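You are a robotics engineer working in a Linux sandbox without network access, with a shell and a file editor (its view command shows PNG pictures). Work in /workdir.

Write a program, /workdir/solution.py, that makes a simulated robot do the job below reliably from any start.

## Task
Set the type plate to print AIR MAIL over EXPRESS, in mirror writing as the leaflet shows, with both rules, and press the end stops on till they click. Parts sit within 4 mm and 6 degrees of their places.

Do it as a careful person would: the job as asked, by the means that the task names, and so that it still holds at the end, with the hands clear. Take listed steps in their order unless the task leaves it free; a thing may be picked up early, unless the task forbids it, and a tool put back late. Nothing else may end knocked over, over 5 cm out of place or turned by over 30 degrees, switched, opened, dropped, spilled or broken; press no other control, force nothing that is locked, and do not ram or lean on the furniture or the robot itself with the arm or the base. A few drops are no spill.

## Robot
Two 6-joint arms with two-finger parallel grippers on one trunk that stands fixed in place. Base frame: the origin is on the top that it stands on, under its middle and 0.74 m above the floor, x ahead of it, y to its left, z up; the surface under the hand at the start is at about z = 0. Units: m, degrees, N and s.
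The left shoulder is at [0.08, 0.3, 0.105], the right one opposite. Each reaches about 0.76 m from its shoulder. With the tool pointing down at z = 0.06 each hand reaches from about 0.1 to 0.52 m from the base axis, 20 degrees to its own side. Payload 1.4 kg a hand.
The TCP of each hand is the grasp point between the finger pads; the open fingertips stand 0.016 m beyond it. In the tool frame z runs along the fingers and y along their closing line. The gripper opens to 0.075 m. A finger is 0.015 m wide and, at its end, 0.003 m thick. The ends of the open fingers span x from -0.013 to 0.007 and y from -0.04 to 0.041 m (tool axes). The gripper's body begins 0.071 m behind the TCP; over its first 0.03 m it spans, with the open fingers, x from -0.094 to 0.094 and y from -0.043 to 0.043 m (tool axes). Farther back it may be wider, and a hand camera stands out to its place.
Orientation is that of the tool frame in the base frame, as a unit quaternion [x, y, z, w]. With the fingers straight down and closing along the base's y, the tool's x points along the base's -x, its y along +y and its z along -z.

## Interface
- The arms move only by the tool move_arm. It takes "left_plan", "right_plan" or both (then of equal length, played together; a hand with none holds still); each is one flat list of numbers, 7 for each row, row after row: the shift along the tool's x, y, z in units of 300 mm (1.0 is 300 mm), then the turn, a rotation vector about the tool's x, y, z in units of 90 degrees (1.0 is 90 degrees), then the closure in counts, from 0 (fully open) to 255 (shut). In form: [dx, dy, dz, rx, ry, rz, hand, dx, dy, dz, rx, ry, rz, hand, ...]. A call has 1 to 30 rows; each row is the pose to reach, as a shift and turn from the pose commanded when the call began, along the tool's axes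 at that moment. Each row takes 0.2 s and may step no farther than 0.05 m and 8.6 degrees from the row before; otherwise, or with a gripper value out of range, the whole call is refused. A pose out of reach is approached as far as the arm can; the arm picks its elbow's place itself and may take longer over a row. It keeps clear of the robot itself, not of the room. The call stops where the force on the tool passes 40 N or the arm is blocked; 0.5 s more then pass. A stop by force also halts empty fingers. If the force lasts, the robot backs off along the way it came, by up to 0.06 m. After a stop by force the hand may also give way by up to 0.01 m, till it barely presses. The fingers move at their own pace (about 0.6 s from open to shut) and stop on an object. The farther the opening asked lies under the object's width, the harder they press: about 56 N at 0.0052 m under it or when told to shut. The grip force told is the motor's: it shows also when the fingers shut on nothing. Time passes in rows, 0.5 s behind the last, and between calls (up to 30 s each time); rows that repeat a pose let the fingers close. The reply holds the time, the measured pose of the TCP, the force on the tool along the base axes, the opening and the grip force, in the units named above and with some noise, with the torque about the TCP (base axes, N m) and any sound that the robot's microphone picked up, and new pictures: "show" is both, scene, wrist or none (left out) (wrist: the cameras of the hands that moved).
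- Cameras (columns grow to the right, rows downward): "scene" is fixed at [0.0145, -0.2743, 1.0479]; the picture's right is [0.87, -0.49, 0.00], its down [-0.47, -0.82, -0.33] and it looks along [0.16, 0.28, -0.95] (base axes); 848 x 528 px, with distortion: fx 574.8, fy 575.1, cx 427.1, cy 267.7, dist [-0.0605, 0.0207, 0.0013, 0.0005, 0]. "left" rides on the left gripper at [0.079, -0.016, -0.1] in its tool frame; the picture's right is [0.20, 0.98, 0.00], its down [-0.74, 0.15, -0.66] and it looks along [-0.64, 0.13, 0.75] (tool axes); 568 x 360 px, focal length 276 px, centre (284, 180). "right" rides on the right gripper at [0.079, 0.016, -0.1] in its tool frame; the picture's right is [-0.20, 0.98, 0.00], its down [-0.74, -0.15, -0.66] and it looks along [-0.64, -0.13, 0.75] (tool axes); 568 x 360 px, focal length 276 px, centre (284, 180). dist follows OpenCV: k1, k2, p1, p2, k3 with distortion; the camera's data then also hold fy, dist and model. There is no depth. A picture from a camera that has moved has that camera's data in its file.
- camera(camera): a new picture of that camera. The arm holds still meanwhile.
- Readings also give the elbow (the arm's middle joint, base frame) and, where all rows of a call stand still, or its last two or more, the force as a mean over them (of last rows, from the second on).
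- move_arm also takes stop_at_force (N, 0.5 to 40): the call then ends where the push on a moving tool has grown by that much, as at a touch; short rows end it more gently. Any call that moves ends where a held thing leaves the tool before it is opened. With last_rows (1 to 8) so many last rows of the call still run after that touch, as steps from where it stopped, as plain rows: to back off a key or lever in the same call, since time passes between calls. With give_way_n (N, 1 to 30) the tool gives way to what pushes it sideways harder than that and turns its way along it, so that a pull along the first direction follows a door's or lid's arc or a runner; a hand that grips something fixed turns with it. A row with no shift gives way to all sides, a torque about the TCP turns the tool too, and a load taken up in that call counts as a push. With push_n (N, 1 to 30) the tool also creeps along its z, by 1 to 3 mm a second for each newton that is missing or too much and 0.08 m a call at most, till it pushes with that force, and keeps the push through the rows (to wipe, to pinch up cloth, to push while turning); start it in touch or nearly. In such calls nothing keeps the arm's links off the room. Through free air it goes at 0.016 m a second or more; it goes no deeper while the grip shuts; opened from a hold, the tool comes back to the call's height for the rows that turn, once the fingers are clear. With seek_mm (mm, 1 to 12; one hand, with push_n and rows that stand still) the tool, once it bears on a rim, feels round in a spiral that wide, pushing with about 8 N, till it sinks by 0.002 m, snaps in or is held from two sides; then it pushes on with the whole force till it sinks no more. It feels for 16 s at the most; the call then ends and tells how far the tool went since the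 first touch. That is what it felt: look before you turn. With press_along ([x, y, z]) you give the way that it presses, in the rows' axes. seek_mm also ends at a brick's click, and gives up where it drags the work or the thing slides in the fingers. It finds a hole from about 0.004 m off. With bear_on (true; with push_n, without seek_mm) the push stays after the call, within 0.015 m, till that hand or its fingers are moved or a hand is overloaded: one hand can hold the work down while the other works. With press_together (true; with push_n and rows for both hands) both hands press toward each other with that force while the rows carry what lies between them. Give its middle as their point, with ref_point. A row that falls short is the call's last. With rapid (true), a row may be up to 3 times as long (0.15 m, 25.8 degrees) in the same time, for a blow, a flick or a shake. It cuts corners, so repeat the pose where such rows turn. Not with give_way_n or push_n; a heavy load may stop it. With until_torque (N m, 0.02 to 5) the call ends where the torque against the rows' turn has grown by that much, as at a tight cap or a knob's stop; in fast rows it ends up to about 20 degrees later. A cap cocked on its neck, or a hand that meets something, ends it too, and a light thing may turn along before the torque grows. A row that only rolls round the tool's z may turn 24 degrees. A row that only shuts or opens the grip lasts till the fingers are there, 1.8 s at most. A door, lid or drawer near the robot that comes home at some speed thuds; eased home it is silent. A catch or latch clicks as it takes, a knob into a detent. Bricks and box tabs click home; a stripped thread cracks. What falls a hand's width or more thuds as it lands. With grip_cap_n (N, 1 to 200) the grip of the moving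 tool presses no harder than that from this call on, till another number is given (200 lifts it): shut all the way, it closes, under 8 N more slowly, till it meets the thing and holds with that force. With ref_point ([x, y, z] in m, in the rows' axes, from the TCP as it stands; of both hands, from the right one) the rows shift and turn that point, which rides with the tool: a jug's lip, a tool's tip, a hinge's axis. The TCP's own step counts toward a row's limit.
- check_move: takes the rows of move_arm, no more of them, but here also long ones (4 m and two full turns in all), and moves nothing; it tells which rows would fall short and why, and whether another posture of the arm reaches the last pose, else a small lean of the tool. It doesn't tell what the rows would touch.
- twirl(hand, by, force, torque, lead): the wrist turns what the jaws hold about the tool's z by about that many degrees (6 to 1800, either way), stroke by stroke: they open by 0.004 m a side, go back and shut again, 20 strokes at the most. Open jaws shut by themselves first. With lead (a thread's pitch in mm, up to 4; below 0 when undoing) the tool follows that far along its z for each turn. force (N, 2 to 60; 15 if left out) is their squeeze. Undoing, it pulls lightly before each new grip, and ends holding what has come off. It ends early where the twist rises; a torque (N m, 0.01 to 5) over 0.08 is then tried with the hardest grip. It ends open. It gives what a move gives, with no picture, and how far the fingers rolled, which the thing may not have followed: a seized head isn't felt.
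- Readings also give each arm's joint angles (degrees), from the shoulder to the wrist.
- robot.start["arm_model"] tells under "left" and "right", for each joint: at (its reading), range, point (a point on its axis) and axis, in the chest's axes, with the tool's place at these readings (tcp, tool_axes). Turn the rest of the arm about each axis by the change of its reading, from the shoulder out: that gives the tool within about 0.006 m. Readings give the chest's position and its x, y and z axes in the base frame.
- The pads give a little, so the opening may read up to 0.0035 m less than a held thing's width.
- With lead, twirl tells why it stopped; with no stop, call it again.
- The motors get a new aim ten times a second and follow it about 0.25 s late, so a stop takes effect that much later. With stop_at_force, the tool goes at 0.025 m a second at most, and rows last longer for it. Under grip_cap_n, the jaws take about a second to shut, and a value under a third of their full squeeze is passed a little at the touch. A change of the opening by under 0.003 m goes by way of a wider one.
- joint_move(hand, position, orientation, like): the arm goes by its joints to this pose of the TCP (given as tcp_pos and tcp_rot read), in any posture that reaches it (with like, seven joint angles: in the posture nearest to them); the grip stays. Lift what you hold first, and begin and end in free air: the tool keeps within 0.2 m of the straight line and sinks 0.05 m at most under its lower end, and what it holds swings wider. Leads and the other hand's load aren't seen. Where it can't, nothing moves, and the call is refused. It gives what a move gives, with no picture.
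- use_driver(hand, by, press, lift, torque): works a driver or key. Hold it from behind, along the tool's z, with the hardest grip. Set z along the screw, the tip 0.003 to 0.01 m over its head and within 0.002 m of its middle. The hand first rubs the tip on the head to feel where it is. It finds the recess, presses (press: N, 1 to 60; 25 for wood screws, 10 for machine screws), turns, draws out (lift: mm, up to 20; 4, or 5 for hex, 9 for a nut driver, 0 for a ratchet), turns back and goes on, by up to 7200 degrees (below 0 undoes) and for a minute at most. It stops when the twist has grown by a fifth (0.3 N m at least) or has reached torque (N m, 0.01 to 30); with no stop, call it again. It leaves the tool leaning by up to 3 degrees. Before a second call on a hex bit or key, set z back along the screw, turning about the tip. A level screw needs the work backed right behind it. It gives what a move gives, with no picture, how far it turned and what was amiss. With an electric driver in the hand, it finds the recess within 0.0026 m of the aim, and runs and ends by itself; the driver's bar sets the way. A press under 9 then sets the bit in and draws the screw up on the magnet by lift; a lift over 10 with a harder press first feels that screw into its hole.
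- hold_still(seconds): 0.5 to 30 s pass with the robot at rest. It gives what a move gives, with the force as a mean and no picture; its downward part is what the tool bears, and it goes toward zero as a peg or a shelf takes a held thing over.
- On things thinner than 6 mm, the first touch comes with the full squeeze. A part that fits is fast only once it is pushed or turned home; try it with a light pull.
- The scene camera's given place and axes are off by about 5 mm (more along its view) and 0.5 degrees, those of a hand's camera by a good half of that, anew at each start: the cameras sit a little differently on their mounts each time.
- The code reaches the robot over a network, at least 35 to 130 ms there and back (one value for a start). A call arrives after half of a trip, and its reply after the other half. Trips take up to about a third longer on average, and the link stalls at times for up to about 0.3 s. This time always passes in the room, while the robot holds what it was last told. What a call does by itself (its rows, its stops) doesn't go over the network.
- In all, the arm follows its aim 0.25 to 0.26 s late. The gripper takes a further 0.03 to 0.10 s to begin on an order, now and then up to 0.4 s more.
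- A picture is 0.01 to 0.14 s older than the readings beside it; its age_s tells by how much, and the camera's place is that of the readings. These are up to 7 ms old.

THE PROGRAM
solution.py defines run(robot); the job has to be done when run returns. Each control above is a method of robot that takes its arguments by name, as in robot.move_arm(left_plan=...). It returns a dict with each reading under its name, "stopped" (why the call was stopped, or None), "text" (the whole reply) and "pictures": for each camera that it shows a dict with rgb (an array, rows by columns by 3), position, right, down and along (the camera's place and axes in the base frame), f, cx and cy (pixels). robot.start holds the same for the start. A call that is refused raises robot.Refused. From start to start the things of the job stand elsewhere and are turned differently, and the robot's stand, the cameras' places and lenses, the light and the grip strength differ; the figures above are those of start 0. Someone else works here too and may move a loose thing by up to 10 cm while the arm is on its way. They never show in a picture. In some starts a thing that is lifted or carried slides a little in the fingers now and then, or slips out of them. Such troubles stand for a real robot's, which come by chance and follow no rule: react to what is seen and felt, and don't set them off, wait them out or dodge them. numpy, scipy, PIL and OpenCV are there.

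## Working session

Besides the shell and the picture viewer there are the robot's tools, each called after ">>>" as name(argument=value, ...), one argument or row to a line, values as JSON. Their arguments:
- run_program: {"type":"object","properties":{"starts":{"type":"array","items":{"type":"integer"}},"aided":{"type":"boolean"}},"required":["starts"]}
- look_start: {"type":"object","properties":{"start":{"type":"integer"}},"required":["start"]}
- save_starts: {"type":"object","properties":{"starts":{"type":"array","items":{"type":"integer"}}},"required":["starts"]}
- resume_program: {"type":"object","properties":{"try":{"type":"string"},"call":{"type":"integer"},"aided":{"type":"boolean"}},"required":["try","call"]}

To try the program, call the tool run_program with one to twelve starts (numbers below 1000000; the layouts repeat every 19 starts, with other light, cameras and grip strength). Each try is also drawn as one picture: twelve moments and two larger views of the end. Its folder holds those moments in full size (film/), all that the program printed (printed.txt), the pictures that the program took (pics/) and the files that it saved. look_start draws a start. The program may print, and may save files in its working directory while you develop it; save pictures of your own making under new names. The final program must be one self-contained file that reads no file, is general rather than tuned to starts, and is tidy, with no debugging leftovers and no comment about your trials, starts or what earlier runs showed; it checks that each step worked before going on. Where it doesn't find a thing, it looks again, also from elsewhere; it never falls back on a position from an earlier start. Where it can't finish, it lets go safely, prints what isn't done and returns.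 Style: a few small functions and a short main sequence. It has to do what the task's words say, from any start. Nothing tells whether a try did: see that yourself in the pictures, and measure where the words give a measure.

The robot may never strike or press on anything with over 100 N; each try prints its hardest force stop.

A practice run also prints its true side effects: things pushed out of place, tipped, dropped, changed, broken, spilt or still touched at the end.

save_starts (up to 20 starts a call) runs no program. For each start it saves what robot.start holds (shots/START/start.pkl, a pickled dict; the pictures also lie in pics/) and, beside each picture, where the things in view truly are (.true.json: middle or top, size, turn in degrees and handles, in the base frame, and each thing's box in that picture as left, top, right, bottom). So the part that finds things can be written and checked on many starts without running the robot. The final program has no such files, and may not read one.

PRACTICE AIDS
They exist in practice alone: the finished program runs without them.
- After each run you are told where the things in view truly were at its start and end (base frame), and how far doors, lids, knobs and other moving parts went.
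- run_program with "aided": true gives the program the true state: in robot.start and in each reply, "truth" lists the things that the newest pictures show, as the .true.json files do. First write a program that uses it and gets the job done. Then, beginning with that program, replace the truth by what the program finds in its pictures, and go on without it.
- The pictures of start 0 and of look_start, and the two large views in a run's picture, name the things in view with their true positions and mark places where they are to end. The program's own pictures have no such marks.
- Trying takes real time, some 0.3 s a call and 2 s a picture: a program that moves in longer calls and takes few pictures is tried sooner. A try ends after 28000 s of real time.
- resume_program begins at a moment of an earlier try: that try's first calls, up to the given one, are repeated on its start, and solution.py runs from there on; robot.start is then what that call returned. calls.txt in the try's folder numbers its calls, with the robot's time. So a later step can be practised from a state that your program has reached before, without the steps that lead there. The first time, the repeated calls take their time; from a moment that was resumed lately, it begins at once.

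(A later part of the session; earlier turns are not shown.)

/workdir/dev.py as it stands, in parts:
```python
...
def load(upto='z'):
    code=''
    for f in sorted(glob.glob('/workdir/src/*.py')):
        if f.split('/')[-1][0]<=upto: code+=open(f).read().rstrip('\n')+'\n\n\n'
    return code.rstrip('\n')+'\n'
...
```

```bash
cd /workdir && cat src/g_arm.py src/j_hand.py | head -c 29900
```

```text
# ---------------------------------------------------------------- one arm

LINK_LOADS = [(1, 1.0, (0, 0, 0.13)), (2, 0.8, (0.12, 0, 0.05)), (3, 0.4, (0.05, 0, 0.02)), (4, 0.35, (0.02, 0, 0)),
              (5, 0.6, (0.08, 0, -0.01))]
PLAY = np.array([0.18, 0.1, 0.1, 0.25, 0.2, 0.2]) * DEG
FRICTION, STICKING = np.array([0.15, 0.35, 0.25, 0.15, 0.2, 0.2]) * DEG, 0.3 * DEG


def gravity_torques(side, joints):
    frames, torques = link_frames(side, joints), np.zeros(6)
    axes = np.array([frame[:3, :3] @ axis for frame, axis in zip(frames, JOINT_AXES)])
    origins = np.array([frame[:3, 3] for frame in frames[:6]])
    for link, mass, centre in LINK_LOADS:
        lever = apply(frames[link], centre) - origins
        torques += 9.8 * mass * (lever[:, 0] * axes[:, 1] - lever[:, 1] * axes[:, 0]) * (np.arange(6) <= link)
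    return torques


class Calibration:
    """Kalman estimate of what lies between an arm's readings and its true pose: stand, joint zeros, sag and play."""

    def __init__(self, side):
        self.side = side
        self.state = np.concatenate([np.zeros(12), np.array([0, 0.05, 0.1, 0.3, 0.2, 0]) * DEG, np.zeros(6)])
        spread = np.concatenate([np.array([9, 9, 5]) * MM, np.array([0.4, 0.4, 0.8, 1.2, 1.5, 1.5, 3, 1.5, 2.5]) * DEG,
                                 np.array([0, 0.12, 0.15, 0.4, 0.4, 0]) * DEG, PLAY])
        self.covariance = self.prior = np.diag(spread ** 2)

    def bend(self, joints, state):
        return state[6:12] + state[12:18] * gravity_torques(self.side, joints) + state[18:]

    def tool(self, joints, state=None):
        """The true pose of the tool at these readings."""
        state = self.state if state is None else state
        return twist(state[:6]) @ forward(self.side, joints + self.bend(joints, state))

    def joints(self, tools):
        """The readings at which the tool truly has this pose, or these poses."""
        joints = inverse(self.side, inv(twist(self.state[:6])) @ tools)
        typical = np.median(joints.reshape(-1, 6), 0)
        return joints - self.bend(typical - self.state[6:12], self.state)

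    def moved(self, change):
        """The play is taken up anew as the joints move."""
        keep = np.concatenate([np.ones(18), np.full(6, np.exp(-0.1 - np.abs(change).max() / (12 * DEG)))])
        self.state, self.covariance = self.state * keep, self.covariance * np.outer(keep, keep)
        self.covariance[18:, 18:] += np.diag(PLAY ** 2 * (1 - keep[18:] ** 2))

    def slopes(self, joints, frame):
        """How a thing seen at this pose would seem to move with each number of the state."""
        held = inv(self.tool(joints)) @ frame
        steps = np.eye(len(self.state)) * 1e-5
        return np.array([untwist(inv(frame) @ self.tool(joints, self.state + step) @ held) for step in steps]).T / 1e-5

    def spread(self, joints, frame):
        slopes = self.slopes(joints, frame)
        return np.sqrt(np.diag(slopes @ self.covariance @ slopes.T))

    def learn(self, joints, fit, known, spread):
        """Learn from the fit of a thing whose pose is known within the spread, unless the two are at odds."""
        slopes, miss = self.slopes(joints, fit.frame), untwist(inv(fit.frame) @ known)
        noise = np.linalg.inv(fit.information + np.eye(6)) + np.diag(np.square(spread))
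        total = np.linalg.inv(slopes @ self.covariance @ slopes.T + noise)
        if miss @ total @ miss > 30:
            return False
        gain = self.covariance @ slopes.T @ total
        self.state = self.state + gain @ miss
        self.covariance = self.covariance - gain @ slopes @ self.covariance
        return True


class Arm:
    """Moves one arm between true poses and keeps its latest readings and picture."""

    def __init__(self, robot, name):
        self.robot, self.name, self.side = robot, name, SIDES[name]
        self.calibration = Calibration(self.side)
        self.gains = white_balance(robot.start["pictures"][name])
        self.mount = camera_mount(self.side)
        self.joints, self.closure, self.adrift = None, 0, True
        self.sag, self.friction = np.zeros(6), FRICTION
        self.note(robot.start)
        self.command = forward(self.side, self.joints)
        self.measure_mount()

    def note(self, reply):
        self.reply, self.picture = reply, reply["pictures"].get(self.name)
        if self.picture:
            read = camera_pose(self.picture) @ inv(camera_mount(self.side))
        else:
            read = pose(Rotation.from_quat(self.read("tcp_rot")).as_matrix(), self.read("tcp_pos"))
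        joints = inverse(self.side, read)
        if self.joints is not None:
            self.calibration.moved(joints - self.joints)
        self.joints = joints

    def read(self, quantity):
        return self.reply[f"{self.name}_{quantity}"]

    @property
    def tool(self):
        return self.calibration.tool(self.joints)

    def view(self):
        if not self.picture:
            self.picture = self.robot.camera(camera=self.name)["pictures"][self.name]
        tool = self.tool
        hand = [apply(tool, body) for body in hand_bodies(self.read("opening"))]
        return View(self.picture, tool @ self.mount, self.gains).without(hand, 3)

    def measure_mount(self):
        """Find the camera's place on the hand from the open fingers in its picture."""
        nominal = camera_mount(self.side)
        fit = fit_edges(View(self.picture, nominal, self.gains), open_finger_edges, np.eye(4),
                        [0.003] * 3 + [0.004] * 3, (14, 10, 6, 4, 2.5))
        if fit.share > 0.6:
            self.mount = inv(fit.frame) @ nominal

    def anchor(self):
        """Make the commanded pose known by an absolute move; only in free air."""
        target = forward(self.side, np.clip(self.joints, JOINT_LOW, JOINT_HIGH))
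        self.note(self.robot.joint_move(hand=self.name, position=target[:3, 3].tolist(), like=list(self.read("joint angles")),
                                        orientation=Rotation.from_matrix(target[:3, :3]).as_quat().tolist()))
        self.command, self.adrift = target, False

    def command_for(self, target, start):
        """The pose to command for a true pose, allowing for sag and for the friction on the way from these joint angles."""
        joints = self.calibration.joints(target)
        lag = self.sag + self.friction * np.tanh((joints - start) / STICKING)
        return forward(self.side, np.clip(joints + lag, JOINT_LOW, JOINT_HIGH))

    def plan(self, commands):
        """The robot's rows for these commanded poses; a long turn goes on past half a circle."""
        rows = [np.zeros(7)]
        for command in commands:
            way, rotation = np.split(untwist(inv(self.command) @ command), 2)
            rotation = min(rotation / (np.pi / 2), rotation / (np.pi / 2) - 4 * unit(rotation),
                           key=lambda choice: np.linalg.norm(choice - rows[-1][3:6]))
            rows.append(np.r_[way / 0.3, rotation, self.closure])
        return {f"{self.name}_plan": np.ravel(rows[1:]).tolist()}

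    def send(self, commands, step=30 * MM, rest=0, look=False, **options):
        """Go through these commanded poses in short rows; False if the arm was stopped."""
        poses = [self.command]
        for command in commands:
            start, way = poses[-1], untwist(inv(poses[-1]) @ command)
            count = int(max(np.linalg.norm(way[:3]) / step, np.linalg.norm(way[3:]) / (7.5 * DEG))) + 1
            poses += [blend(start, command, (k + 1) / count) for k in range(count)]
        poses = poses[1:] + poses[-1:] * rest
        while poses:
            batch, poses = poses[:30], poses[30:]
            self.note(self.robot.move_arm(**self.plan(batch), show="wrist" if look and not poses else "none", **options))
            self.command = batch[-1]
            halted = bool(self.reply["stopped"]) or "out of reach" in self.reply["text"]
            if halted or "push_n" in options:
                trace("stopped", self, self.reply["stopped"], self.read("wrist_force"))
                self.command, self.adrift = forward(self.side, self.joints), True
            if halted:
                return False
        return True

    def move(self, *targets, **options):
        """Go through these true poses, and learn from how far the joints then trail; False if the arm was stopped."""
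        starts = [self.joints] + [self.calibration.joints(target) for target in targets[:-1]]
        if not self.send([self.command_for(*pair) for pair in zip(targets, starts)], **options):
            return False
        way = np.tanh((self.joints - starts[-1]) / STICKING)
        trail = inverse(self.side, self.command) - self.joints
        surprise = np.clip(trail - self.sag - self.friction * way, -0.6 * DEG, 0.6 * DEG)
        self.sag, self.friction = self.sag + 0.35 * surprise, np.maximum(self.friction + 0.05 * surprise * way, 0)
        return True

    def falls_short(self, *targets):
        """For each of these true poses in turn, whether the robot says that it would not get there."""
        text = self.robot.check_move(**self.plan([self.command_for(target, self.joints) for target in targets]))["text"]
        rows = re.findall(r"\d+", "".join(re.findall(r"fall short: rows?([\d, ]+)", text)))
        return [str(row + 1) in rows for row in range(len(targets))]

    def rise(self, height, **options):
        return self.send([raised(self.command, height)], **options)

    def open_to(self, opening):
        """Set the opening for the moves that follow."""
        self.closure = int(round(255 * np.clip(1 - opening / FULL_OPENING, 0, 1)))

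    def grip(self, opening, **options):
        self.open_to(opening)
        return self.send([], rest=3, **options)
# ---------------------------------------------------------------- looking, picking and setting

TRAVEL_HEIGHT = 75 * MM
NUDGES = np.array([[0, 0], [0, 0], [0, 0.7], [0, -0.7], [0, 0], [-1, 0], [1, 0], [-1, 1], [1, -1], [-1, -1], [1, 1]]) * MM
PLATE_LOOKS = [(0.11, 0, 0.04), (0.09, 35 * DEG, 0.04), (0.08, -35 * DEG, 0.04), (0.13, 15 * DEG, 0.08), (0.1, -15 * DEG, 0)]
EXACT = np.array([0.3 * MM] * 3 + [0.1 * DEG] * 3)


class Setback(Exception):
    """A step has not worked; the job goes on from a fresh look."""


class Hopeless(Exception):
    """A step cannot be done."""


def between_pads(seen, planned):
    """Pose of a part in the tool frame once the pads have centred and squared it."""
    change = untwist(seen @ inv(planned))
    frame = pose(turn(change[3:] * [0, 1, 0]) @ planned[:3, :3], seen[:3, 3])
    frame[1, 3] = planned[1, 3]
    return frame


class Setter(Arm):
    """An arm that looks at, picks, carries and sets parts."""

    def __init__(self, robot, name, bench):
        super().__init__(robot, name)
        self.bench, self.widest = bench, 75 * DEG
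        self.parked = self.calibrated = False
        self.held = self.hold = self.grasp = self.width = self.plate = None

    @property
    def holding(self):
        return self.read("opening") > min(self.width, 2 * self.held.shape.half.min()) - 5 * MM

    def check(self, fine, trouble):
        if not fine:
            raise Setback(trouble)

    def lift(self):
        if self.tool[2, 3] < TRAVEL_HEIGHT - 10 * MM:
            self.rise(TRAVEL_HEIGHT + 5 * MM - self.tool[2, 3], step=10 * MM)
        if self.adrift:
            self.anchor()

    def travel(self, goal, look=True):
        self.parked = False
        self.lift()
        self.check(self.move(*plan_path(self, self.bench, goal), rest=2 * look, look=look), "the way is blocked")

    def park(self):
        """Draw the hand in toward the arm's axis and swing it outward; after meeting something, less far."""
        if self.parked:
            return
        swing = max(polar(self.side, self.tool)[0] * self.side, -50 * DEG)
        self.travel(tucked_pose(self.side, swing * self.side), look=False)
        try:
            self.travel(tucked_pose(self.side, parking_swing(self, self.bench, self.widest)), look=False)
        except Setback:
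            self.widest = max(self.joints[0] * self.side - 20 * DEG, 0)
            raise
        self.parked = True

    def look_at(self, point, height, aside=0.0, back=0.0):
        """Take a steep look at a point, if that is within reach."""
        cost, tool = plan_look(self, self.bench, point, height, aside, back)
        if cost < 3:
            self.travel(tool)
        return cost < 3

    def reaches(self, tool):
        """Whether the hand gets down to this pose without meeting the robot, with a little to spare."""
        nearer = shift(*unit((arm_root(self.side) - tool[:3, 3]) * [1, 1, 0]) * 4 * MM) @ tool
        return not any(self.falls_short(*plan_path(self, self.bench, drawn_back(tool, HOVER))[::-3][::-1], tool, nearer)[-3:])

    def take_plate(self, fit):
        """Correct the arm's calibration, or else the map, by a fit of the plate, and keep the plate as this hand sees it."""
        trace("plate", self, fit.hits, fit.share, fit.least_share, untwist(inv(self.bench.plate) @ fit.frame))
        if fit.hits < 16 or fit.share < (0.4 if fit.hits > 60 else 0.5) or fit.least_share < 0.3:
            self.calibrated = False
            raise Setback("the plate is not where it was")
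        seen = inv(self.tool) @ fit.frame
        self.calibration.learn(self.joints, fit, self.bench.plate, EXACT)
        self.plate = self.tool @ seen
        self.bench.plate = levelled(self.plate)

    def table_view(self):
        """The present view without the held part."""
        return self.view().without([apply(self.tool @ self.hold, self.held.shape.hull)] if self.held else [])

    def see_plate(self):
        sight = self.table_view(), self.bench.plate, STEADY
        fit = self.bench.fit_plate(*sight)
        self.take_plate(fit if fit.hits >= 28 else self.bench.fit_plate(*sight, scant=True))

    def search_plate(self):
        """Look for the plate near its place on the map; while it is empty, weigh which way round it lies."""
        bench, fits = self.bench, self.bench.seek_plate(self.view())
        trace("way round", self, [(fit.hits, round(float(fit.share), 2)) for fit in fits])
        if max(fit.share for fit in fits) < 0.8:
            return False
        bench.way_round += fits[0].hits - fits[-1].hits
        if bench.way_round < 0:
            bench.plate, bench.way_round, fits = bench.plate @ HALF_TURN, -bench.way_round, fits[::-1]
        self.take_plate(fits[0])
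        return True

    def calibrate(self):
        """Learn the arm's errors from three good looks at the plate."""
        good = 0
        for height, aside, back in PLATE_LOOKS:
            good += good < 3 and self.look_at(self.bench.plate[:3, 3], height, aside, back) and self.search_plate()
        self.check(good >= 2, "the plate is not where it was")
        self.calibrated = True

    def strays_from(self, point, *look):
        if not self.look_at(point, *look):
            return []
        self.see_plate()
        return self.bench.find_strays(self.view())

    def find_stray(self):
        """Look at the plate from several sides for a block that has fallen on it, then at that block from above."""
        for look in PLATE_LOOKS[:3]:
            for stray in self.strays_from(self.bench.plate[:3, 3], *look):
                for part in self.strays_from(stray.place, 0.085, look[1], 0.02):
                    self.bench.parts = [other for other in self.bench.parts if not other.matches(part)]
                    return part
        return None

    def doubt_calibration(self):
        self.calibration.covariance, self.calibrated = self.calibration.prior, False

    def see_parts(self, point, half=0.13):
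        """Bring the map up to date from the present picture; returns the parts seen."""
        return self.bench.note_parts(self.table_view(), point, half)

    def inspect(self, point, aside=0.0):
        """Look at the table round this point from near by; returns the parts seen."""
        return self.see_parts(point, 0.2) if self.look_at(point, 0.07, aside) else []

    def see_part(self, part, reaches):
        """Refine the pose of a part on the table, and learn from it how the hand stands to the table."""
        if part.astray:
            return False
        fit = fit_edges(self.table_view(), part.shape.edges, part.frame, IN_SIGHT, reaches)
        trace("part", self, part, fit.hits, fit.share, untwist(inv(part.frame) @ fit.frame))
        if fit.share < 0.55:
            return False
        seen = inv(self.tool) @ fit.frame
        spread = [0.01, 0.01, (1 if part.kind in GLYPHS else 5) * MM, DEG, DEG, 0.1]
        self.calibration.learn(self.joints, fit, levelled(fit.frame), spread)
        frame = fit_edges(self.table_view(), part.shape.edges, levelled(self.tool @ seen), ON_TABLE, (4, 3, 2)).frame
        part.frame = flat_pose(*frame[:2, 3], yaw_of(part.frame if part.kind == "stop" else frame))
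        part.seen_close = True
        return True

    def view_of(self, frame, plate):
        """The present view without the set parts that stand before this pose."""
        view = self.view()
        eye = view.camera[:2, 3]
        nearest = np.linalg.norm(frame[:2, 3] - eye) - 8 * MM
        hulls = self.bench.placed_hulls(plate)
        return view.without([hull for hull in hulls if np.linalg.norm(hull.mean(0)[:2] - eye) < nearest])

    def see_held(self, widely=False):
        """Follow the part in the fingers, at the distance from the camera that it had at the grip; whether it has stayed."""
        self.check(self.holding, "the part has slipped out")
        frame, grasp = self.tool @ self.hold, self.tool @ self.grasp
        view = self.view_of(frame, self.bench.plate)
        sight, closing = unit(apply(inv(frame), view.camera[:3, 3]) - UP * BODY), self.hold[1, :3]
        across = np.cross(sight, closing)
        leeway = np.diag(np.r_[0, 0, 0, 0.005 + 0.005 * np.abs(closing)] ** 2)
        leeway[:3, :3] = sum(np.outer(way, way) for way in (3 * MM * across, 0.3 * MM * sight, 0.7 * MM * closing))
        fits = [fit_edges(view, self.held.shape.edges, grasp, leeway, (5, 3, 2), frame @ shift(*across * slide * MM))
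                for slide in ((0, -3, 3, -6, 6, -9, 9) if widely else (0,))]
        fit = max(fits, key=lambda fit: fit.hits if fit is not fits[0] else 1.3 * fit.hits + 3)
        self.hold = inv(self.tool) @ fit.frame
        trace("held", self, [fit.hits for fit in fits], fit.share, untwist(inv(self.grasp) @ self.hold))
        return np.linalg.norm((self.hold - self.grasp)[:3, 3]) < 4 * MM and (fit.share > 0.25 or not widely)

    def seek_part(self, part):
        """Fit a part that may lie a little way from its place on the map; whether it is there."""
        view, steps = self.table_view(), (0, -12 * MM, 12 * MM)
        guesses = [part.frame @ shift(x, y) for x, y in itertools.product(steps, steps)]
        fits = [fit_edges(view, part.shape.edges, guess, ON_TABLE, (8, 5, 3, 2)) for guess in guesses]
        fit = max(fits, key=lambda fit: fit.hits)
        trace("seek", self, part, fit.hits, fit.share, untwist(inv(part.frame) @ fit.frame))
        there = fit.hits >= 10 and fit.share > 0.7
        if there:
            part.frame = levelled(fit.frame)
        return there

    def recognise(self, part):
        """Make sure that the part under the hand is the one expected; whether its outline fits."""
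        kind = part.kind
        if unit(self.view().camera[:3, 3] - part.place)[2] < STEEP:
            self.seek_part(part)
        self.see_parts(part.place)
        self.check(part in self.bench.parts and part.kind == kind, "the part is not the one expected")
        return self.see_part(part, (10, 6, 4, 2))

    def approach(self, move):
        """Hover over a part and make sure that it is the one expected, lying as expected."""
        part, part.frame = move.part, move.frame
        self.travel(drawn_back(move.tool(part.frame), HOVER))
        if part.astray:
            return
        if not self.recognise(part) and not move.toppled:
            if part not in self.inspect(part.place):
                self.bench.forget(part)
            raise Setback("the part is not where it was")
        change = untwist(inv(move.frame) @ part.frame)
        self.check(np.linalg.norm(change[:2]) < 20 * MM and abs(change[5]) < 12 * DEG, "the part lies otherwise")

    def descend(self, move):
        """Bring the open fingers round the part by sight; the pose of a toppled one is known only roughly."""
        for height in (17 * MM, 0, 0, 0, 0):
            target = drawn_back(move.tool(move.part.frame), height)
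            self.check(self.move(target, step=10 * MM, rest=2, look=True), "the way down is blocked")
            self.check(self.see_part(move.part, (8, 4, 3, 2)) or move.toppled, "the part has moved")
            if (np.abs(self.tool - move.tool(move.part.frame))[:3, 3] < 2.5 * MM).all():
                return
        self.check(move.part.astray, "the hand does not get to the part")

    def pick(self, move):
        part, grip = move.part, move.grip
        opening = grip.opening(move.skew) + 10 * MM * part.astray
        self.open_to(opening)
        self.approach(move)
        self.descend(move)
        self.hold = self.grasp = between_pads(inv(self.tool) @ part.frame @ grip.swing(move.skew), inv(grip.tool))
        trace("grasp", self, untwist(grip.tool @ self.grasp))
        self.grip(0)
        trace("grip", self, 1000 * (self.read("opening") - grip.width))
        self.width = self.read("opening") + MM
        if abs(self.width - grip.width) > (14 if move.toppled else 3) * MM:
            self.grip(opening)
            raise Setback("the grip has missed")
        self.held = part
        self.bench.forget(part)
        self.send([drawn_back(self.command, HOVER)], step=15 * MM, rest=1, look=True)
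        self.see_held(widely=True)

    def let_go(self):
        """Open a little, so as to touch no neighbour, and draw back."""
        self.grip(self.width + 9 * MM)
        part, self.held = self.held, None
        self.rise(22 * MM, step=11 * MM)
        self.open_to(FULL_OPENING)
        self.rise(8 * MM, rest=3, look=True)
        return part

    def put_down(self, spot):
        self.travel(drawn_back(spot @ inv(self.hold), HOVER))
        self.see_held(widely=True)
        self.move(raised(spot @ inv(self.hold), 8 * MM))
        self.move(raised(spot @ inv(self.hold), -3 * MM), step=4 * MM)
        self.held.put_at(levelled(self.tool @ self.hold))
        self.held.regrips += 1
        self.bench.parts.append(self.held)
        self.let_go()

    def roll_over(self, spot):
        """Put the held part down on an edge, so that it falls on its next face, and see what shows then."""
        part = self.held
        self.put_down(spot)
        self.bench.forget(part)
        self.inspect(spot[:3, 3] * [1, 1, 0])

    def sweep(self, frames):
        """Take the held rule through these poses, lower by as much as its end has stayed too high."""
        lower = 0.0
        for frame in frames:
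            if not self.move(raised(frame, -lower) @ inv(self.hold), step=4 * MM, rest=1):
                break
            aimed, reached = apply(np.array([frame, self.tool @ self.hold]), self.held.shape.hull)[..., 2].min(-1)
            trace("stroke", self, 1000 * lower, (apply(self.tool @ self.hold, (.08, 0, .02)) - apply(frame, (.08, 0, .02))) * 1000, self.read("wrist_force"))
            lower = max(0.7 * lower + reached - aimed, 0.0)
        self.rise(60 * MM, step=10 * MM)

    def rake(self, part):
        """Lower the end of the held rule behind a part that no grip reaches, and sweep the part nearer."""
        for _ in range(2):
            cost, start, way, end = plan_stroke(self, self.bench, part, Grip(inv(self.hold), self.width))
            trace("plan", self, cost, start, way * 1000, end)
            self.check(cost < TOO_COSTLY, "the part is out of reach")
            self.travel(shift(*unit(way)[:2] * 90 * MM, 75 * MM) @ start @ inv(self.hold))
            self.move(self.tool, rest=3, look=True)
            self.check(self.see_held(widely=True), "the rule has slid in the fingers")
            planned = part.place
            self.check(self.seek_part(part) and self.see_part(part, (4, 3, 2)), "the part is not where it was")
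        start, end = shift(*part.place - planned) @ [start, end]
        self.sweep([raised(start, height * MM) for height in (45, 20, 8, 0, 0, 0)]
                   + [shift(*share * way) @ start for share in (0.15, 0.3, 0.45, 0.6, 0.8, 1, 0.9)])
        self.bench.forget(part)
        part.frame = end

    def lay_aside(self):
        """Put what the hand still holds down on a free spot."""
        if self.holding:
            frames, room = self.bench.free_frames(self.held.kind)
            cost = grip_cost(self, self.bench, frames, Grip(inv(self.hold), self.width))
            self.put_down(frames.reshape(-1, 4, 4)[(cost + lying_cost(self.bench, frames, room)).argmin()])
        else:
            self.held, self.bench.dropped = None, True
        self.grip(FULL_OPENING)

    def miss(self, target):
        """How far the held part is seen to be from a pose on the plate."""
        high = target[2, 3] > PLATE_FLOOR + RELIEF
        if high or self.held.kind != "stop":
            self.check(self.see_held(widely=high), "the part has slid in the fingers")
        self.see_plate()
        return untwist(inv(self.plate @ target) @ self.tool @ self.hold)

    def bring(self, target, step=10 * MM):
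        self.move(self.plate @ target @ inv(self.hold), step=step, rest=2, look=True)
        return self.miss(target)

    def aim(self, target, tolerance):
        """Bring the held part to a pose over the plate by sight; False if it rests on something."""
        for _ in range(6):
            miss = self.bring(target)
            trace("aim", self, miss)
            if (np.abs(miss) < tolerance).all() or miss[2] > 5 * MM:
                break
        return miss[2] < 5 * MM

    def sink(self, entry):
        """Lower the held block or rule into its channel; whether it is down."""
        length = self.held.shape.half[0]
        along = 0.8 * MM if self.held.kind == "rule" else 2 * MM
        height = (12.5 if self.held.kind == "rule" else 11) * MM
        if not self.aim(raised(entry, height), [along, 0.8 * MM, 2 * MM, 0.03, 0.03, min(0.025, 0.6 * MM / length)]):
            return False
        self.rise(-height - 7 * MM, step=2 * MM, look=True)
        miss = self.miss(entry)
        trace("sunk", self, miss, self.read("wrist_force"))
        return miss[2] + abs(miss[4]) * length < 4 * MM

    def close_up(self, slot):
        """Slide the held block along its channel till it lies against its neighbour; whether it has stayed down."""
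        self.rise(6 * MM, look=True)
        for _ in range(5):
            miss = self.miss(slot)
            trace("slide", self, miss, self.read("wrist_force"))
            closed, down = miss[0] > -1.0 * MM, miss[2] < 3 * MM
            if closed and down or miss[2] > 5.5 * MM:
                break
            step = self.plate[:3, 0] * (2 * MM - miss[0]) * (not closed) - UP * max(miss[2], 0)
            self.send([shift(*step) @ self.command], step=2 * MM, rest=1, look=True)
        return down and abs(miss[1]) < 2 * MM

    def press_on(self, slot):
        """Lower the held end stop over its pin and press it home; whether it clicked."""
        if not self.aim(raised(slot, 17 * MM), [1.2 * MM, 1.2 * MM, 2.5 * MM, 0.03, 0.03, 1]):
            return False
        above_tip = self.bring(raised(slot, 5 * MM), 2 * MM)[2] + 5 * MM - PIN_HEIGHT
        trace("stop down", self, self.miss(slot), self.read("wrist_force"))
        if above_tip > -3 * MM:
            self.correct_range(above_tip if above_tip < 4 * MM else 0)
            return False
        for force in (22, 32):
            self.send([], rest=5, push_n=force, seek_mm=2, press_along=(self.tool[:3, :3].T @ -UP).tolist(), look=True)
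            trace("stop pressed", self, "snap" in self.reply["text"], self.miss(slot), self.read("wrist_force"))
            if "snap" in self.reply["text"]:
                return True
        return False

    def correct_range(self, too_high):
        """A touch has shown the held part to be lower than it seems: it lies farther along the line of sight."""
        sight = self.hold[:3, 3] - self.mount[:3, 3]
        farther = shift(*sight * too_high / -(self.tool[2, :3] @ sight))
        self.hold, self.grasp = farther @ self.hold, farther @ self.grasp

    def entry(self, slot):
        """Where the held part goes down: a block leaves a gap to its neighbour."""
        if self.held.kind not in BLOCK_KINDS:
            return slot
        line = [part.place[0] - PITCH for part in self.bench.placed if abs(part.place[1] - slot[1, 3]) < 10 * MM]
        return shift(min(line + [slot[0, 3]]) - 5 * MM, *slot[1:3, 3])

    def set_in(self, slot):
        entry, block = self.entry(slot), self.held.kind in BLOCK_KINDS
        self.travel(raised(self.bench.plate @ entry @ inv(self.hold), HOVER - 5 * MM))
        self.miss(raised(entry, HOVER))
        seat = self.press_on if self.held.kind == "stop" else self.sink
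        for nudge in NUDGES[:5 if block else None]:
            self.aim(raised(entry, 27 * MM), [2 * MM, 2 * MM, 3 * MM, 1, 1, 1])
            if seat(entry @ shift(*nudge)) and (not block or self.close_up(slot)):
                break
            self.rise(20 * MM, step=8 * MM)
        else:
            raise Setback("the part does not go in")
        self.held.frame = slot
        self.bench.placed.append(self.let_go())
        if block:
            self.check_seat()

    def check_seat(self):
        """Make sure that the block just let go sits in its place; if not, it counts as fallen on the plate."""
        part, plate 
```

```bash
cd /workdir && tail -c 700 src/j_hand.py; cat src/h_bench.py; cat build.py; cat tr.sh
```

```text
"""Make sure that the block just let go sits in its place; if not, it counts as fallen on the plate."""
        part, plate = self.bench.placed[-1], self.bench.fit_plate(self.view(), self.bench.plate, STEADY).frame
        frame = plate @ part.frame
        fit = fit_edges(self.view_of(frame, plate), part.shape.edges, frame, ON_TABLE / 2, (8, 5, 3, 2))
        miss = np.abs(untwist(inv(frame) @ fit.frame))
        trace("sits", self, part.kind, fit.hits, fit.share, miss)
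        if fit.share < 0.3 or (miss[[0, 1, 5]] > [4 * MM, 1.7 * MM, 5 * DEG]).any():
            self.bench.placed.pop()
            self.bench.dropped = True
            raise Setback("the block does not sit in its place")
# ---------------------------------------------------------------- the map of the table

AREA_CENTRE, AREA_HALF, CELL = np.array([0.3, 0.0]), 0.8, 5 * MM
IN_SIGHT = np.array([0.005] * 3 + [0.04] * 3)
STEADY, ROUGHLY = IN_SIGHT / [1, 1, 1, 2, 2, 2], 3 * IN_SIGHT
AREA_SHAPE = (round(2 * AREA_HALF / CELL) + 1,) * 2


def map_value(grid, points):
    cells = np.clip(np.round((points[..., :2] - AREA_CENTRE + AREA_HALF) / CELL).astype(int), 0, AREA_SHAPE[0] - 1)
    return grid[cells[..., 1], cells[..., 0]]


def distance_from(mask):
    """Each cell's distance from a region of the map; negative inside it."""
    return (ndimage.distance_transform_edt(~mask) - ndimage.distance_transform_edt(mask)) * CELL if mask.any() else 1.0 + mask


def is_bare(view, part):
    """Whether the picture shows the table where this part should be; a rule may lie a little to either side."""
    half = part.shape.half * 0.6 + [0, 12 * MM * (part.kind == "rule")]
    grid = np.stack(np.meshgrid(*np.linspace(-half, half, 9).T, [6 * MM, 15 * MM]), -1).reshape(-1, 3)
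    pixels = view.project(apply(part.frame, grid))
    clear = sample(view.clear, pixels) > 0.99
    return clear.mean() > 0.5 and is_green(sample(view.rgb, pixels))[clear].mean() > 0.8


class Bench:
    """What is known of the table: the plate, the parts set in it, the loose parts, free ground and tall things."""

    def __init__(self):
        self.plate, self.way_round, self.placed, self.parts = None, 0, [], []
        self.known, self.green, self.white = np.zeros((3,) + AREA_SHAPE, bool)
        self.free_room = self.tall_room = self.table_room = None
        self.failures, self.dropped = [], False

    def note_plate(self, view):
        """Find the plate in the fixed camera's view; once the hands have seen it, only a clear shift near by counts."""
        centre, half = (self.plate[:3, 3], 0.26) if self.way_round else (AREA_CENTRE, 0.55)
        rough, score = find_plate(view, centre, half)
        if score < 1.5:
            return False
        frame = self.fit_outline(view, nearest_half_turn(rough, self.plate) if self.way_round else rough, ON_TABLE, (8, 5, 3))
        if self.way_round and (np.abs(untwist(inv(self.plate) @ frame)) < [10 * MM] * 3 + [3 * DEG] * 3).all():
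            return False
        self.plate = frame
        return True

    def fit_outline(self, view, rough, leeway, reaches):
        return fit_edges(view.silhouettes().without(self.placed_hulls(rough)), plate_outline, rough, leeway, reaches).frame

    def seek_plate(self, view):
        """The best fit of the plate near its place on the map and, while it is empty, also the other way round."""
        rough = find_plate(view, self.plate[:3, 3], 0.25, yaw_of(self.plate) + YAWS[:5] - YAWS[2])[0]
        outline = self.fit_outline(view, rough, ROUGHLY, (48, 32, 24, 16, 16, 10, 6, 3))
        steps = np.arange(-20, 21, 5) if self.placed else (0, -4, 4)
        shifts = [shift(x * MM, y * MM) for x, y in itertools.product(steps, steps)]
        return [max((self.fit_plate(view, guess @ offset, ROUGHLY) for offset in shifts), key=lambda fit: fit.hits)
                for guess in [outline] + [outline @ HALF_TURN] * (not self.placed)]

    def fit_plate(self, view, guess, leeway, scant=False):
        """Fit the plate by those of its edges that its parts leave in sight and by the nearer letters.

        Where those are scant, farther letters and the outlines of the complete lines count as well.
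        """
        eye = apply(inv(guess), view.camera[:3, 3])
        rows = plate_edges(eye)
        rows = [rows[sample(view.without(self.placed_hulls(guess), 3).clear, view.project(apply(guess, rows[:, :3]))) > 0.99]]
        for part in self.placed:
            if part.kind in GLYPHS and unit(eye - part.place - UP * RELIEF)[2] > (0.25 if scant else 0.5):
                ink = part.shape.edges(eye - part.place)
                rows.append(ink[(ink[:, 9:] == RED).all(1)][::3] + np.r_[part.place, np.zeros(9)])
        if scant and len(self.placed) >= sum(map(len, TEXT)):
            rows += [line.edges(eye - place) + np.r_[place, np.zeros(9)] for line, place in LINES]
        return fit_edges(view, lambda _: np.vstack(rows), guess, leeway, (7, 5, 3, 2))

    def note_ground(self, view):
        """Map the bare table, where it ends, and the white boards that stand on it, also when a shadow falls on them."""
        plan = Plan(view, AREA_CENTRE, AREA_HALF, CELL, 0.0)
        self.known |= plan.clear
        self.green[plan.clear] = plan.green[plan.clear]
        self.white = (self.white | plan.clear & ~plan.warm & (plan.bright > 140)) & ~self.green
        nearest = tuple(ndimage.distance_transform_edt(~self.known, return_distances=False, return_indices=True))
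        table = np.uint8(self.green[nearest])
        if self.plate is not None:
            corners = apply(self.plate, box(*PLATE_HALF + 25 * MM, 0, 0))[:4, :2]
            cv2.fillConvexPoly(table, np.int32((corners - plan.origin) / CELL), 1)
        beyond = cv2.morphologyEx(1 - table, cv2.MORPH_OPEN, cv2.getStructuringElement(cv2.MORPH_ELLIPSE, (11, 11))) > 0
        white, boards = np.uint8(self.white & beyond), np.zeros(AREA_SHAPE, np.uint8)
        for outline in cv2.findContours(cv2.dilate(white, np.ones((3, 3))), cv2.RETR_EXTERNAL, cv2.CHAIN_APPROX_SIMPLE)[0]:
            if cv2.contourArea(outline) * CELL ** 2 > 0.006:
                cv2.fillConvexPoly(boards, cv2.convexHull(outline), 1)
        self.tall_room, self.table_room = distance_from(beyond & (boards > 0)[nearest]), distance_from(beyond)
        self.free_room = distance_from(~ndimage.median_filter(self.green, 3))

    def sightings(self, view, centre, half):
        """The parts in this view, with the blocks that lie against one of them or against a rule on the map."""
        found = find_parts(view, centre, half)
        neighbours = found + [Part("rule", fit_edges(view, part.shape.edges, part.frame, ON_TABLE, (12, 8, 5, 3)).frame)
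                              for part in self.parts if part.kind == "rule" and not any(map(part.matches, found))]
        return found + (find_crowded(view, centre, half, neighbours) if neighbours else [])

    def note_parts(self, view, centre, half):
        """Bring the loose parts round this point up to date; returns those that were seen."""
        if self.plate is not None:
            view = view.without([apply(self.plate, PLATE_HULL)] + self.placed_hulls(self.plate), 0)
        seen = []
        for found in self.sightings(view, centre, half):
            found.seen_close = view.pixel_size(found.place) < MM and unit(view.camera[:3, 3] - found.place)[2] > STEEP
            part = next((part for part in self.parts if part.matches(found)), found)
            if part is found:
                self.parts.append(found)
            else:
                part.merge(found)
            seen.append(part)
        self.parts = [part for part in self.parts if (part in seen or not is_bare(view, part)) and not self.overlaps(part)]
        return [part for part in seen if part in self.parts]

    def find_strays(self, view):
        """The blocks that have fallen on the plate."""
        view, foot = view.without(self.placed_hulls(self.plate)), PLATE_FLOOR + 2 * MM
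        found = find_blocks(view, Plan(view, self.plate[:3, 3], 0.13, 2 * MM, foot + 0.6 * BODY), foot)
        return [part for part in found if box_distance(part.place, self.plate, PLATE_HULL) < 5 * MM]

    def overlaps(self, part):
        """Whether the plate, a rule or the foot of an arm is where this part seemed to be."""
        boxes = [(rule.frame, rule.shape.hull) for rule in self.parts if rule.kind == "rule" and part.kind != "rule"]
        boxes += [(self.plate, PLATE_HULL)] * (self.plate is not None)
        boxes += [(shift(*arm_root(side)[:2]), ARM_FOOT) for side in SIDES.values()]
        return any(box_distance(part.place, frame, hull) < 8 * MM for frame, hull in boxes)

    def forget(self, part):
        self.parts = [other for other in self.parts if other is not part]

    def placed_hulls(self, plate):
        return [apply(plate @ part.frame, part.shape.hull) for part in self.placed]

    def room(self, points, but=None):
        """Distance from these points to all that lies on the table."""
        boxes = [(part.frame, part.shape.hull) for part in self.parts if part is not but] + [(self.plate, PLATE_HULL)]
        boxes += [(self.plate @ part.frame, part.shape.hull) for part in self.placed]
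        return np.min([box_distance(points, frame, hull) for frame, hull in boxes], 0)

    def free_frames(self, kind):
        """Poses on the bare table, twelve yaws for each spot, and the room that a part would have in them."""
        spots = np.mgrid[0.12:0.66:0.045, -0.54:0.55:0.045].reshape(2, -1).T
        spots = spots[map_value(self.free_room, spots) > 30 * MM]
        frames = np.array([[flat_pose(*spot, yaw) for yaw in YAWS[::6]] for spot in spots]).reshape(-1, 12, 4, 4)
        points = apply(frames, SHAPES[kind].outline)
        room = np.minimum(map_value(self.free_room, points), self.room(points)).min(-1)
        keep = room.max(1) > 18 * MM
        return frames[keep], room[keep]
import dev,sys,re,glob,base64
code=dev.load(); args=sys.argv[1:]
if 'final' in args:
    code=open('/workdir/header.txt').read()+re.sub(r'(?m)^ *trace\(.*\n','',code)
else:
    tail='''
_run,_place=run,Job.place_next
def run(robot): _run(_Count(robot))
def _p(self): _save(self,self.steps_left()[0][0]); return _place(self)
Job.place_next=_p
'''
    if args and args[0]=='resume':
        f=glob.glob(f'/workdir/runs/{args[1]}*/state_{int(args[2]):04d}*')[0]; args=args[3:]
        tail+=f"_STATE={base64.b64encode(open(f,'rb').read())!r}\ndef _init(self,robot): self.__dict__.update(_load(_STATE,robot).__dict__)\nJob.__init__=_init\nJob.prepare=lambda self:True\n"
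    code=open('/workdir/tracer.py').read()+code+tail+'\n'.join(args)+'\n'
open('/workdir/solution.py','w').write(code); compile(code,'s','exec'); print(len(code.split('\n')),'lines')
#!/bin/bash
# tr.sh RUN regex [from] [to]
grep -E "^[0-9]+ ($2)" runs/$1*/trace.txt | awk -v a=${3:-0} -v b=${4:-99999} '$1>=a && $1<=b' | sed -E 's/ +/ /g; s/\[ /[/g; s/ \]/]/g' | cut -c1-${W:-170}
```

```bash
cd /workdir && python3 -c "
import cv2,numpy as np
ims=[]
for n in ['019','370','570','689','739','1496']:
    im=cv2.imread(f'runs/077_start3014/pics/{n}_scene.png');cv2.putText(im,n,(5,25),0,0.8,(0,255,255),2);ims.append(im)
cv2.imwrite('v/m.png',np.vstack([np.hstack(ims[i:i+2]) for i in (0,2,4)]))"
```

```text
(no output)
```

View /workdir/v/m.png

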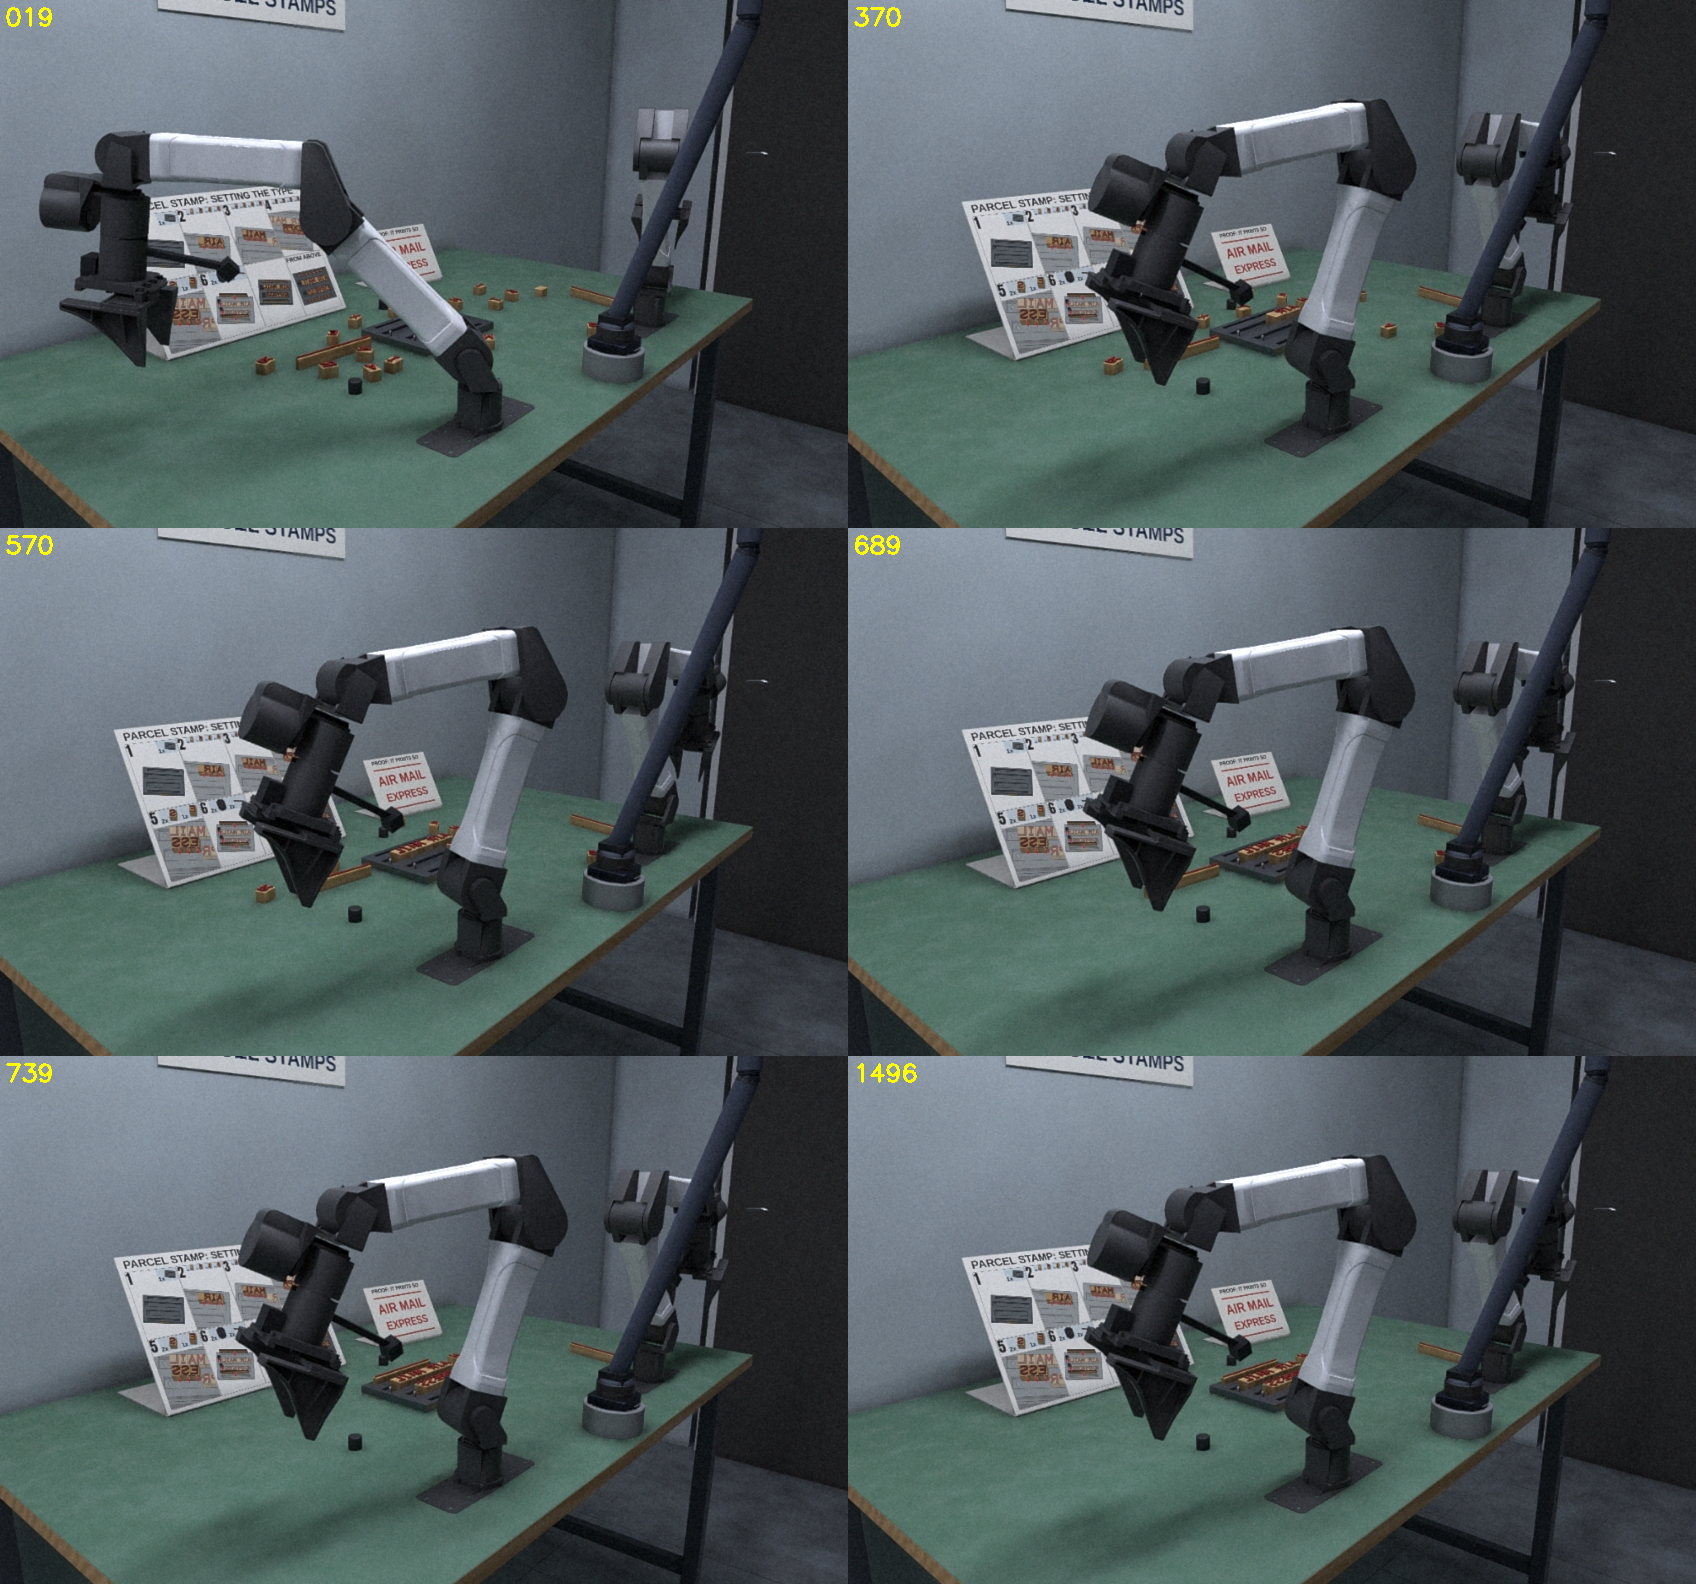

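```bash
cd /workdir && sed -n 1395,1453p runs/077_start3014/calls.txt | awk '{printf "%s:%s:%s  ", $1,$2,$4}'; echo; python3 - <<'E'
import json,glob,numpy as np
for n in range(1466,1497):
    for f in glob.glob(f'runs/077_start3014/pics/{n}_*.json'):
        if 'true' in f: continue
        d=json.load(open(f)); print(f[-16:],np.round(d['position'],3),np.round(d['along'],2))
g=np.mgrid[0.14:0.7:0.13, -0.52:0.53:0.13, 0:1].reshape(3, -1).T
g=sorted(g,key=lambda p:np.linalg.norm(p-[.36,.05,0]))
print([tuple(np.round(p[:2],2).tolist()) for p in g[:30]])
E
grep -h "stopped" runs/0[67]*/trace.txt | grep -v "None" | sed -E 's/^[0-9]+ //' | cut -c1-110 | sed -E 's/[-0-9.]+//g' | sort | uniq -c | sort -rn | head; grep -c "way is blocked" runs/0[5-7]*/printed.txt | grep -v ":0"
```

```text
1395:4433.5:move_arm  1396:4437.1:move_arm  1397:4443.4:move_arm  1398:4445.3:move_arm  1399:4450.1:move_arm  1400:4455.2:move_arm  1401:4458.4:move_arm  1402:4461.6:move_arm  1403:4464.5:move_arm  1404:4467.9:move_arm  1405:4473.2:move_arm  1406:4475.3:move_arm  1407:4479.1:move_arm  1408:4483.4:move_arm  1409:4485.0:move_arm  1410:4488.0:move_arm  1411:4492.9:move_arm  1412:4494.4:move_arm  1413:4501.1:move_arm  1414:4504.8:move_arm  1415:4508.5:move_arm  1416:4510.6:move_arm  1417:4514.8:move_arm  1418:4517.5:move_arm  1419:4518.3:joint_move  1420:4519.1:move_arm  1421:4520.9:move_arm  1422:4521.0:camera  1423:4526.5:camera  1424:4547.1:move_arm  1425:4549.3:move_arm  1426:4551.2:move_arm  1427:4554.8:move_arm  1428:4561.1:move_arm  1429:4563.0:move_arm  1430:4568.1:move_arm  1431:4573.1:move_arm  1432:4576.4:move_arm  1433:4579.6:move_arm  1434:4582.5:move_arm  1435:4585.9:move_arm  1436:4591.1:move_arm  1437:4593.3:move_arm  1438:4597.1:move_arm  1439:4601.3:move_arm  1440:4602.8:move_arm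  1441:4605.8:move_arm  1442:4611.1:move_arm  1443:4612.7:move_arm  1444:4619.3:move_arm  1445:4622.9:move_arm  1446:4626.7:move_arm  1447:4628.7:move_arm  1448:4632.9:move_arm  1449:4635.6:move_arm  1450:4636.4:joint_move  1451:4637.4:move_arm  1452:4639.2:move_arm  1453:4639.3:camera  
/1466_scene.json [-0.436  1.008  0.426] [ 0.63 -0.74 -0.24]
s/1467_left.json [0.294 0.049 0.149] [ 0.69 -0.46 -0.56]
s/1468_left.json [0.315 0.139 0.171] [ 0.63 -0.17 -0.76]
/1471_right.json [ 0.179 -0.038  0.169] [ 0.56  0.44 -0.7 ]
s/1474_left.json [0.192 0.17  0.171] [ 0.58 -0.31 -0.76]
s/1475_left.json [0.402 0.028 0.12 ] [ 0.84 -0.42 -0.34]
s/1476_left.json [0.399 0.138 0.086] [ 0.96 -0.25 -0.09]
/1479_right.json [ 0.284 -0.146  0.166] [ 0.7   0.12 -0.71]
s/1482_left.json [0.242 0.259 0.085] [ 1.   -0.02 -0.09]
/1485_right.json [ 0.157 -0.147  0.167] [ 0.65  0.26 -0.71]
s/1488_left.json [0.196 0.26  0.171] [ 0.65  0.01 -0.76]
s/1489_left.json [0.086 0.092 0.173] [ 0.28 -0.59 -0.75]
/1496_scene.json [-0.436  1.008  0.426] [ 0.63 -0.74 -0.24]
[(0.4, 0.0), (0.4, 0.13), (0.27, 0.0), (0.27, 0.13), (0.53, 0.0), (0.4, -0.13), (0.53, 0.13), (0.27, -0.13), (0.4, 0.26), (0.14, 0.0), (0.27, 0.26), (0.14, 0.13), (0.53, -0.13), (0.53, 0.26), (0.14, -0.13), (0.14, 0.26), (0.66, 0.0), (0.66, 0.13), (0.4, -0.26), (0.27, -0.26), (0.4, 0.39), (0.66, -0.13), (0.27, 0.39), (0.53, -0.26), (0.66, 0.26), (0.14, -0.26), (0.53, 0.39), (0.14, 0.39), (0.66, -0.26), (0.4, -0.39)]
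     28 stopped R t= stopped in row  (right hand): it sank and bears again, or is held from two sides; the comma
     20 stopped L t= stopped in row  (left hand): it sank and bears again, or is held from two sides; the comman
      7 stopped R t= stopped in row  (right hand): it sank and bears again, or is held from two sides; the comm
      3 stopped L t= stopped in row  (left hand): it sank and bears again, or is held from two sides; the comma
      1 stopped R t= stopped in row  (right hand): the held thing left the tool; the commanded pose is now the m
runs/051_start202/printed.txt:1
runs/051_start208/printed.txt:3
runs/056_start16/printed.txt:48
runs/074_start3003/printed.txt:1
runs/077_start3014/printed.txt:27
```

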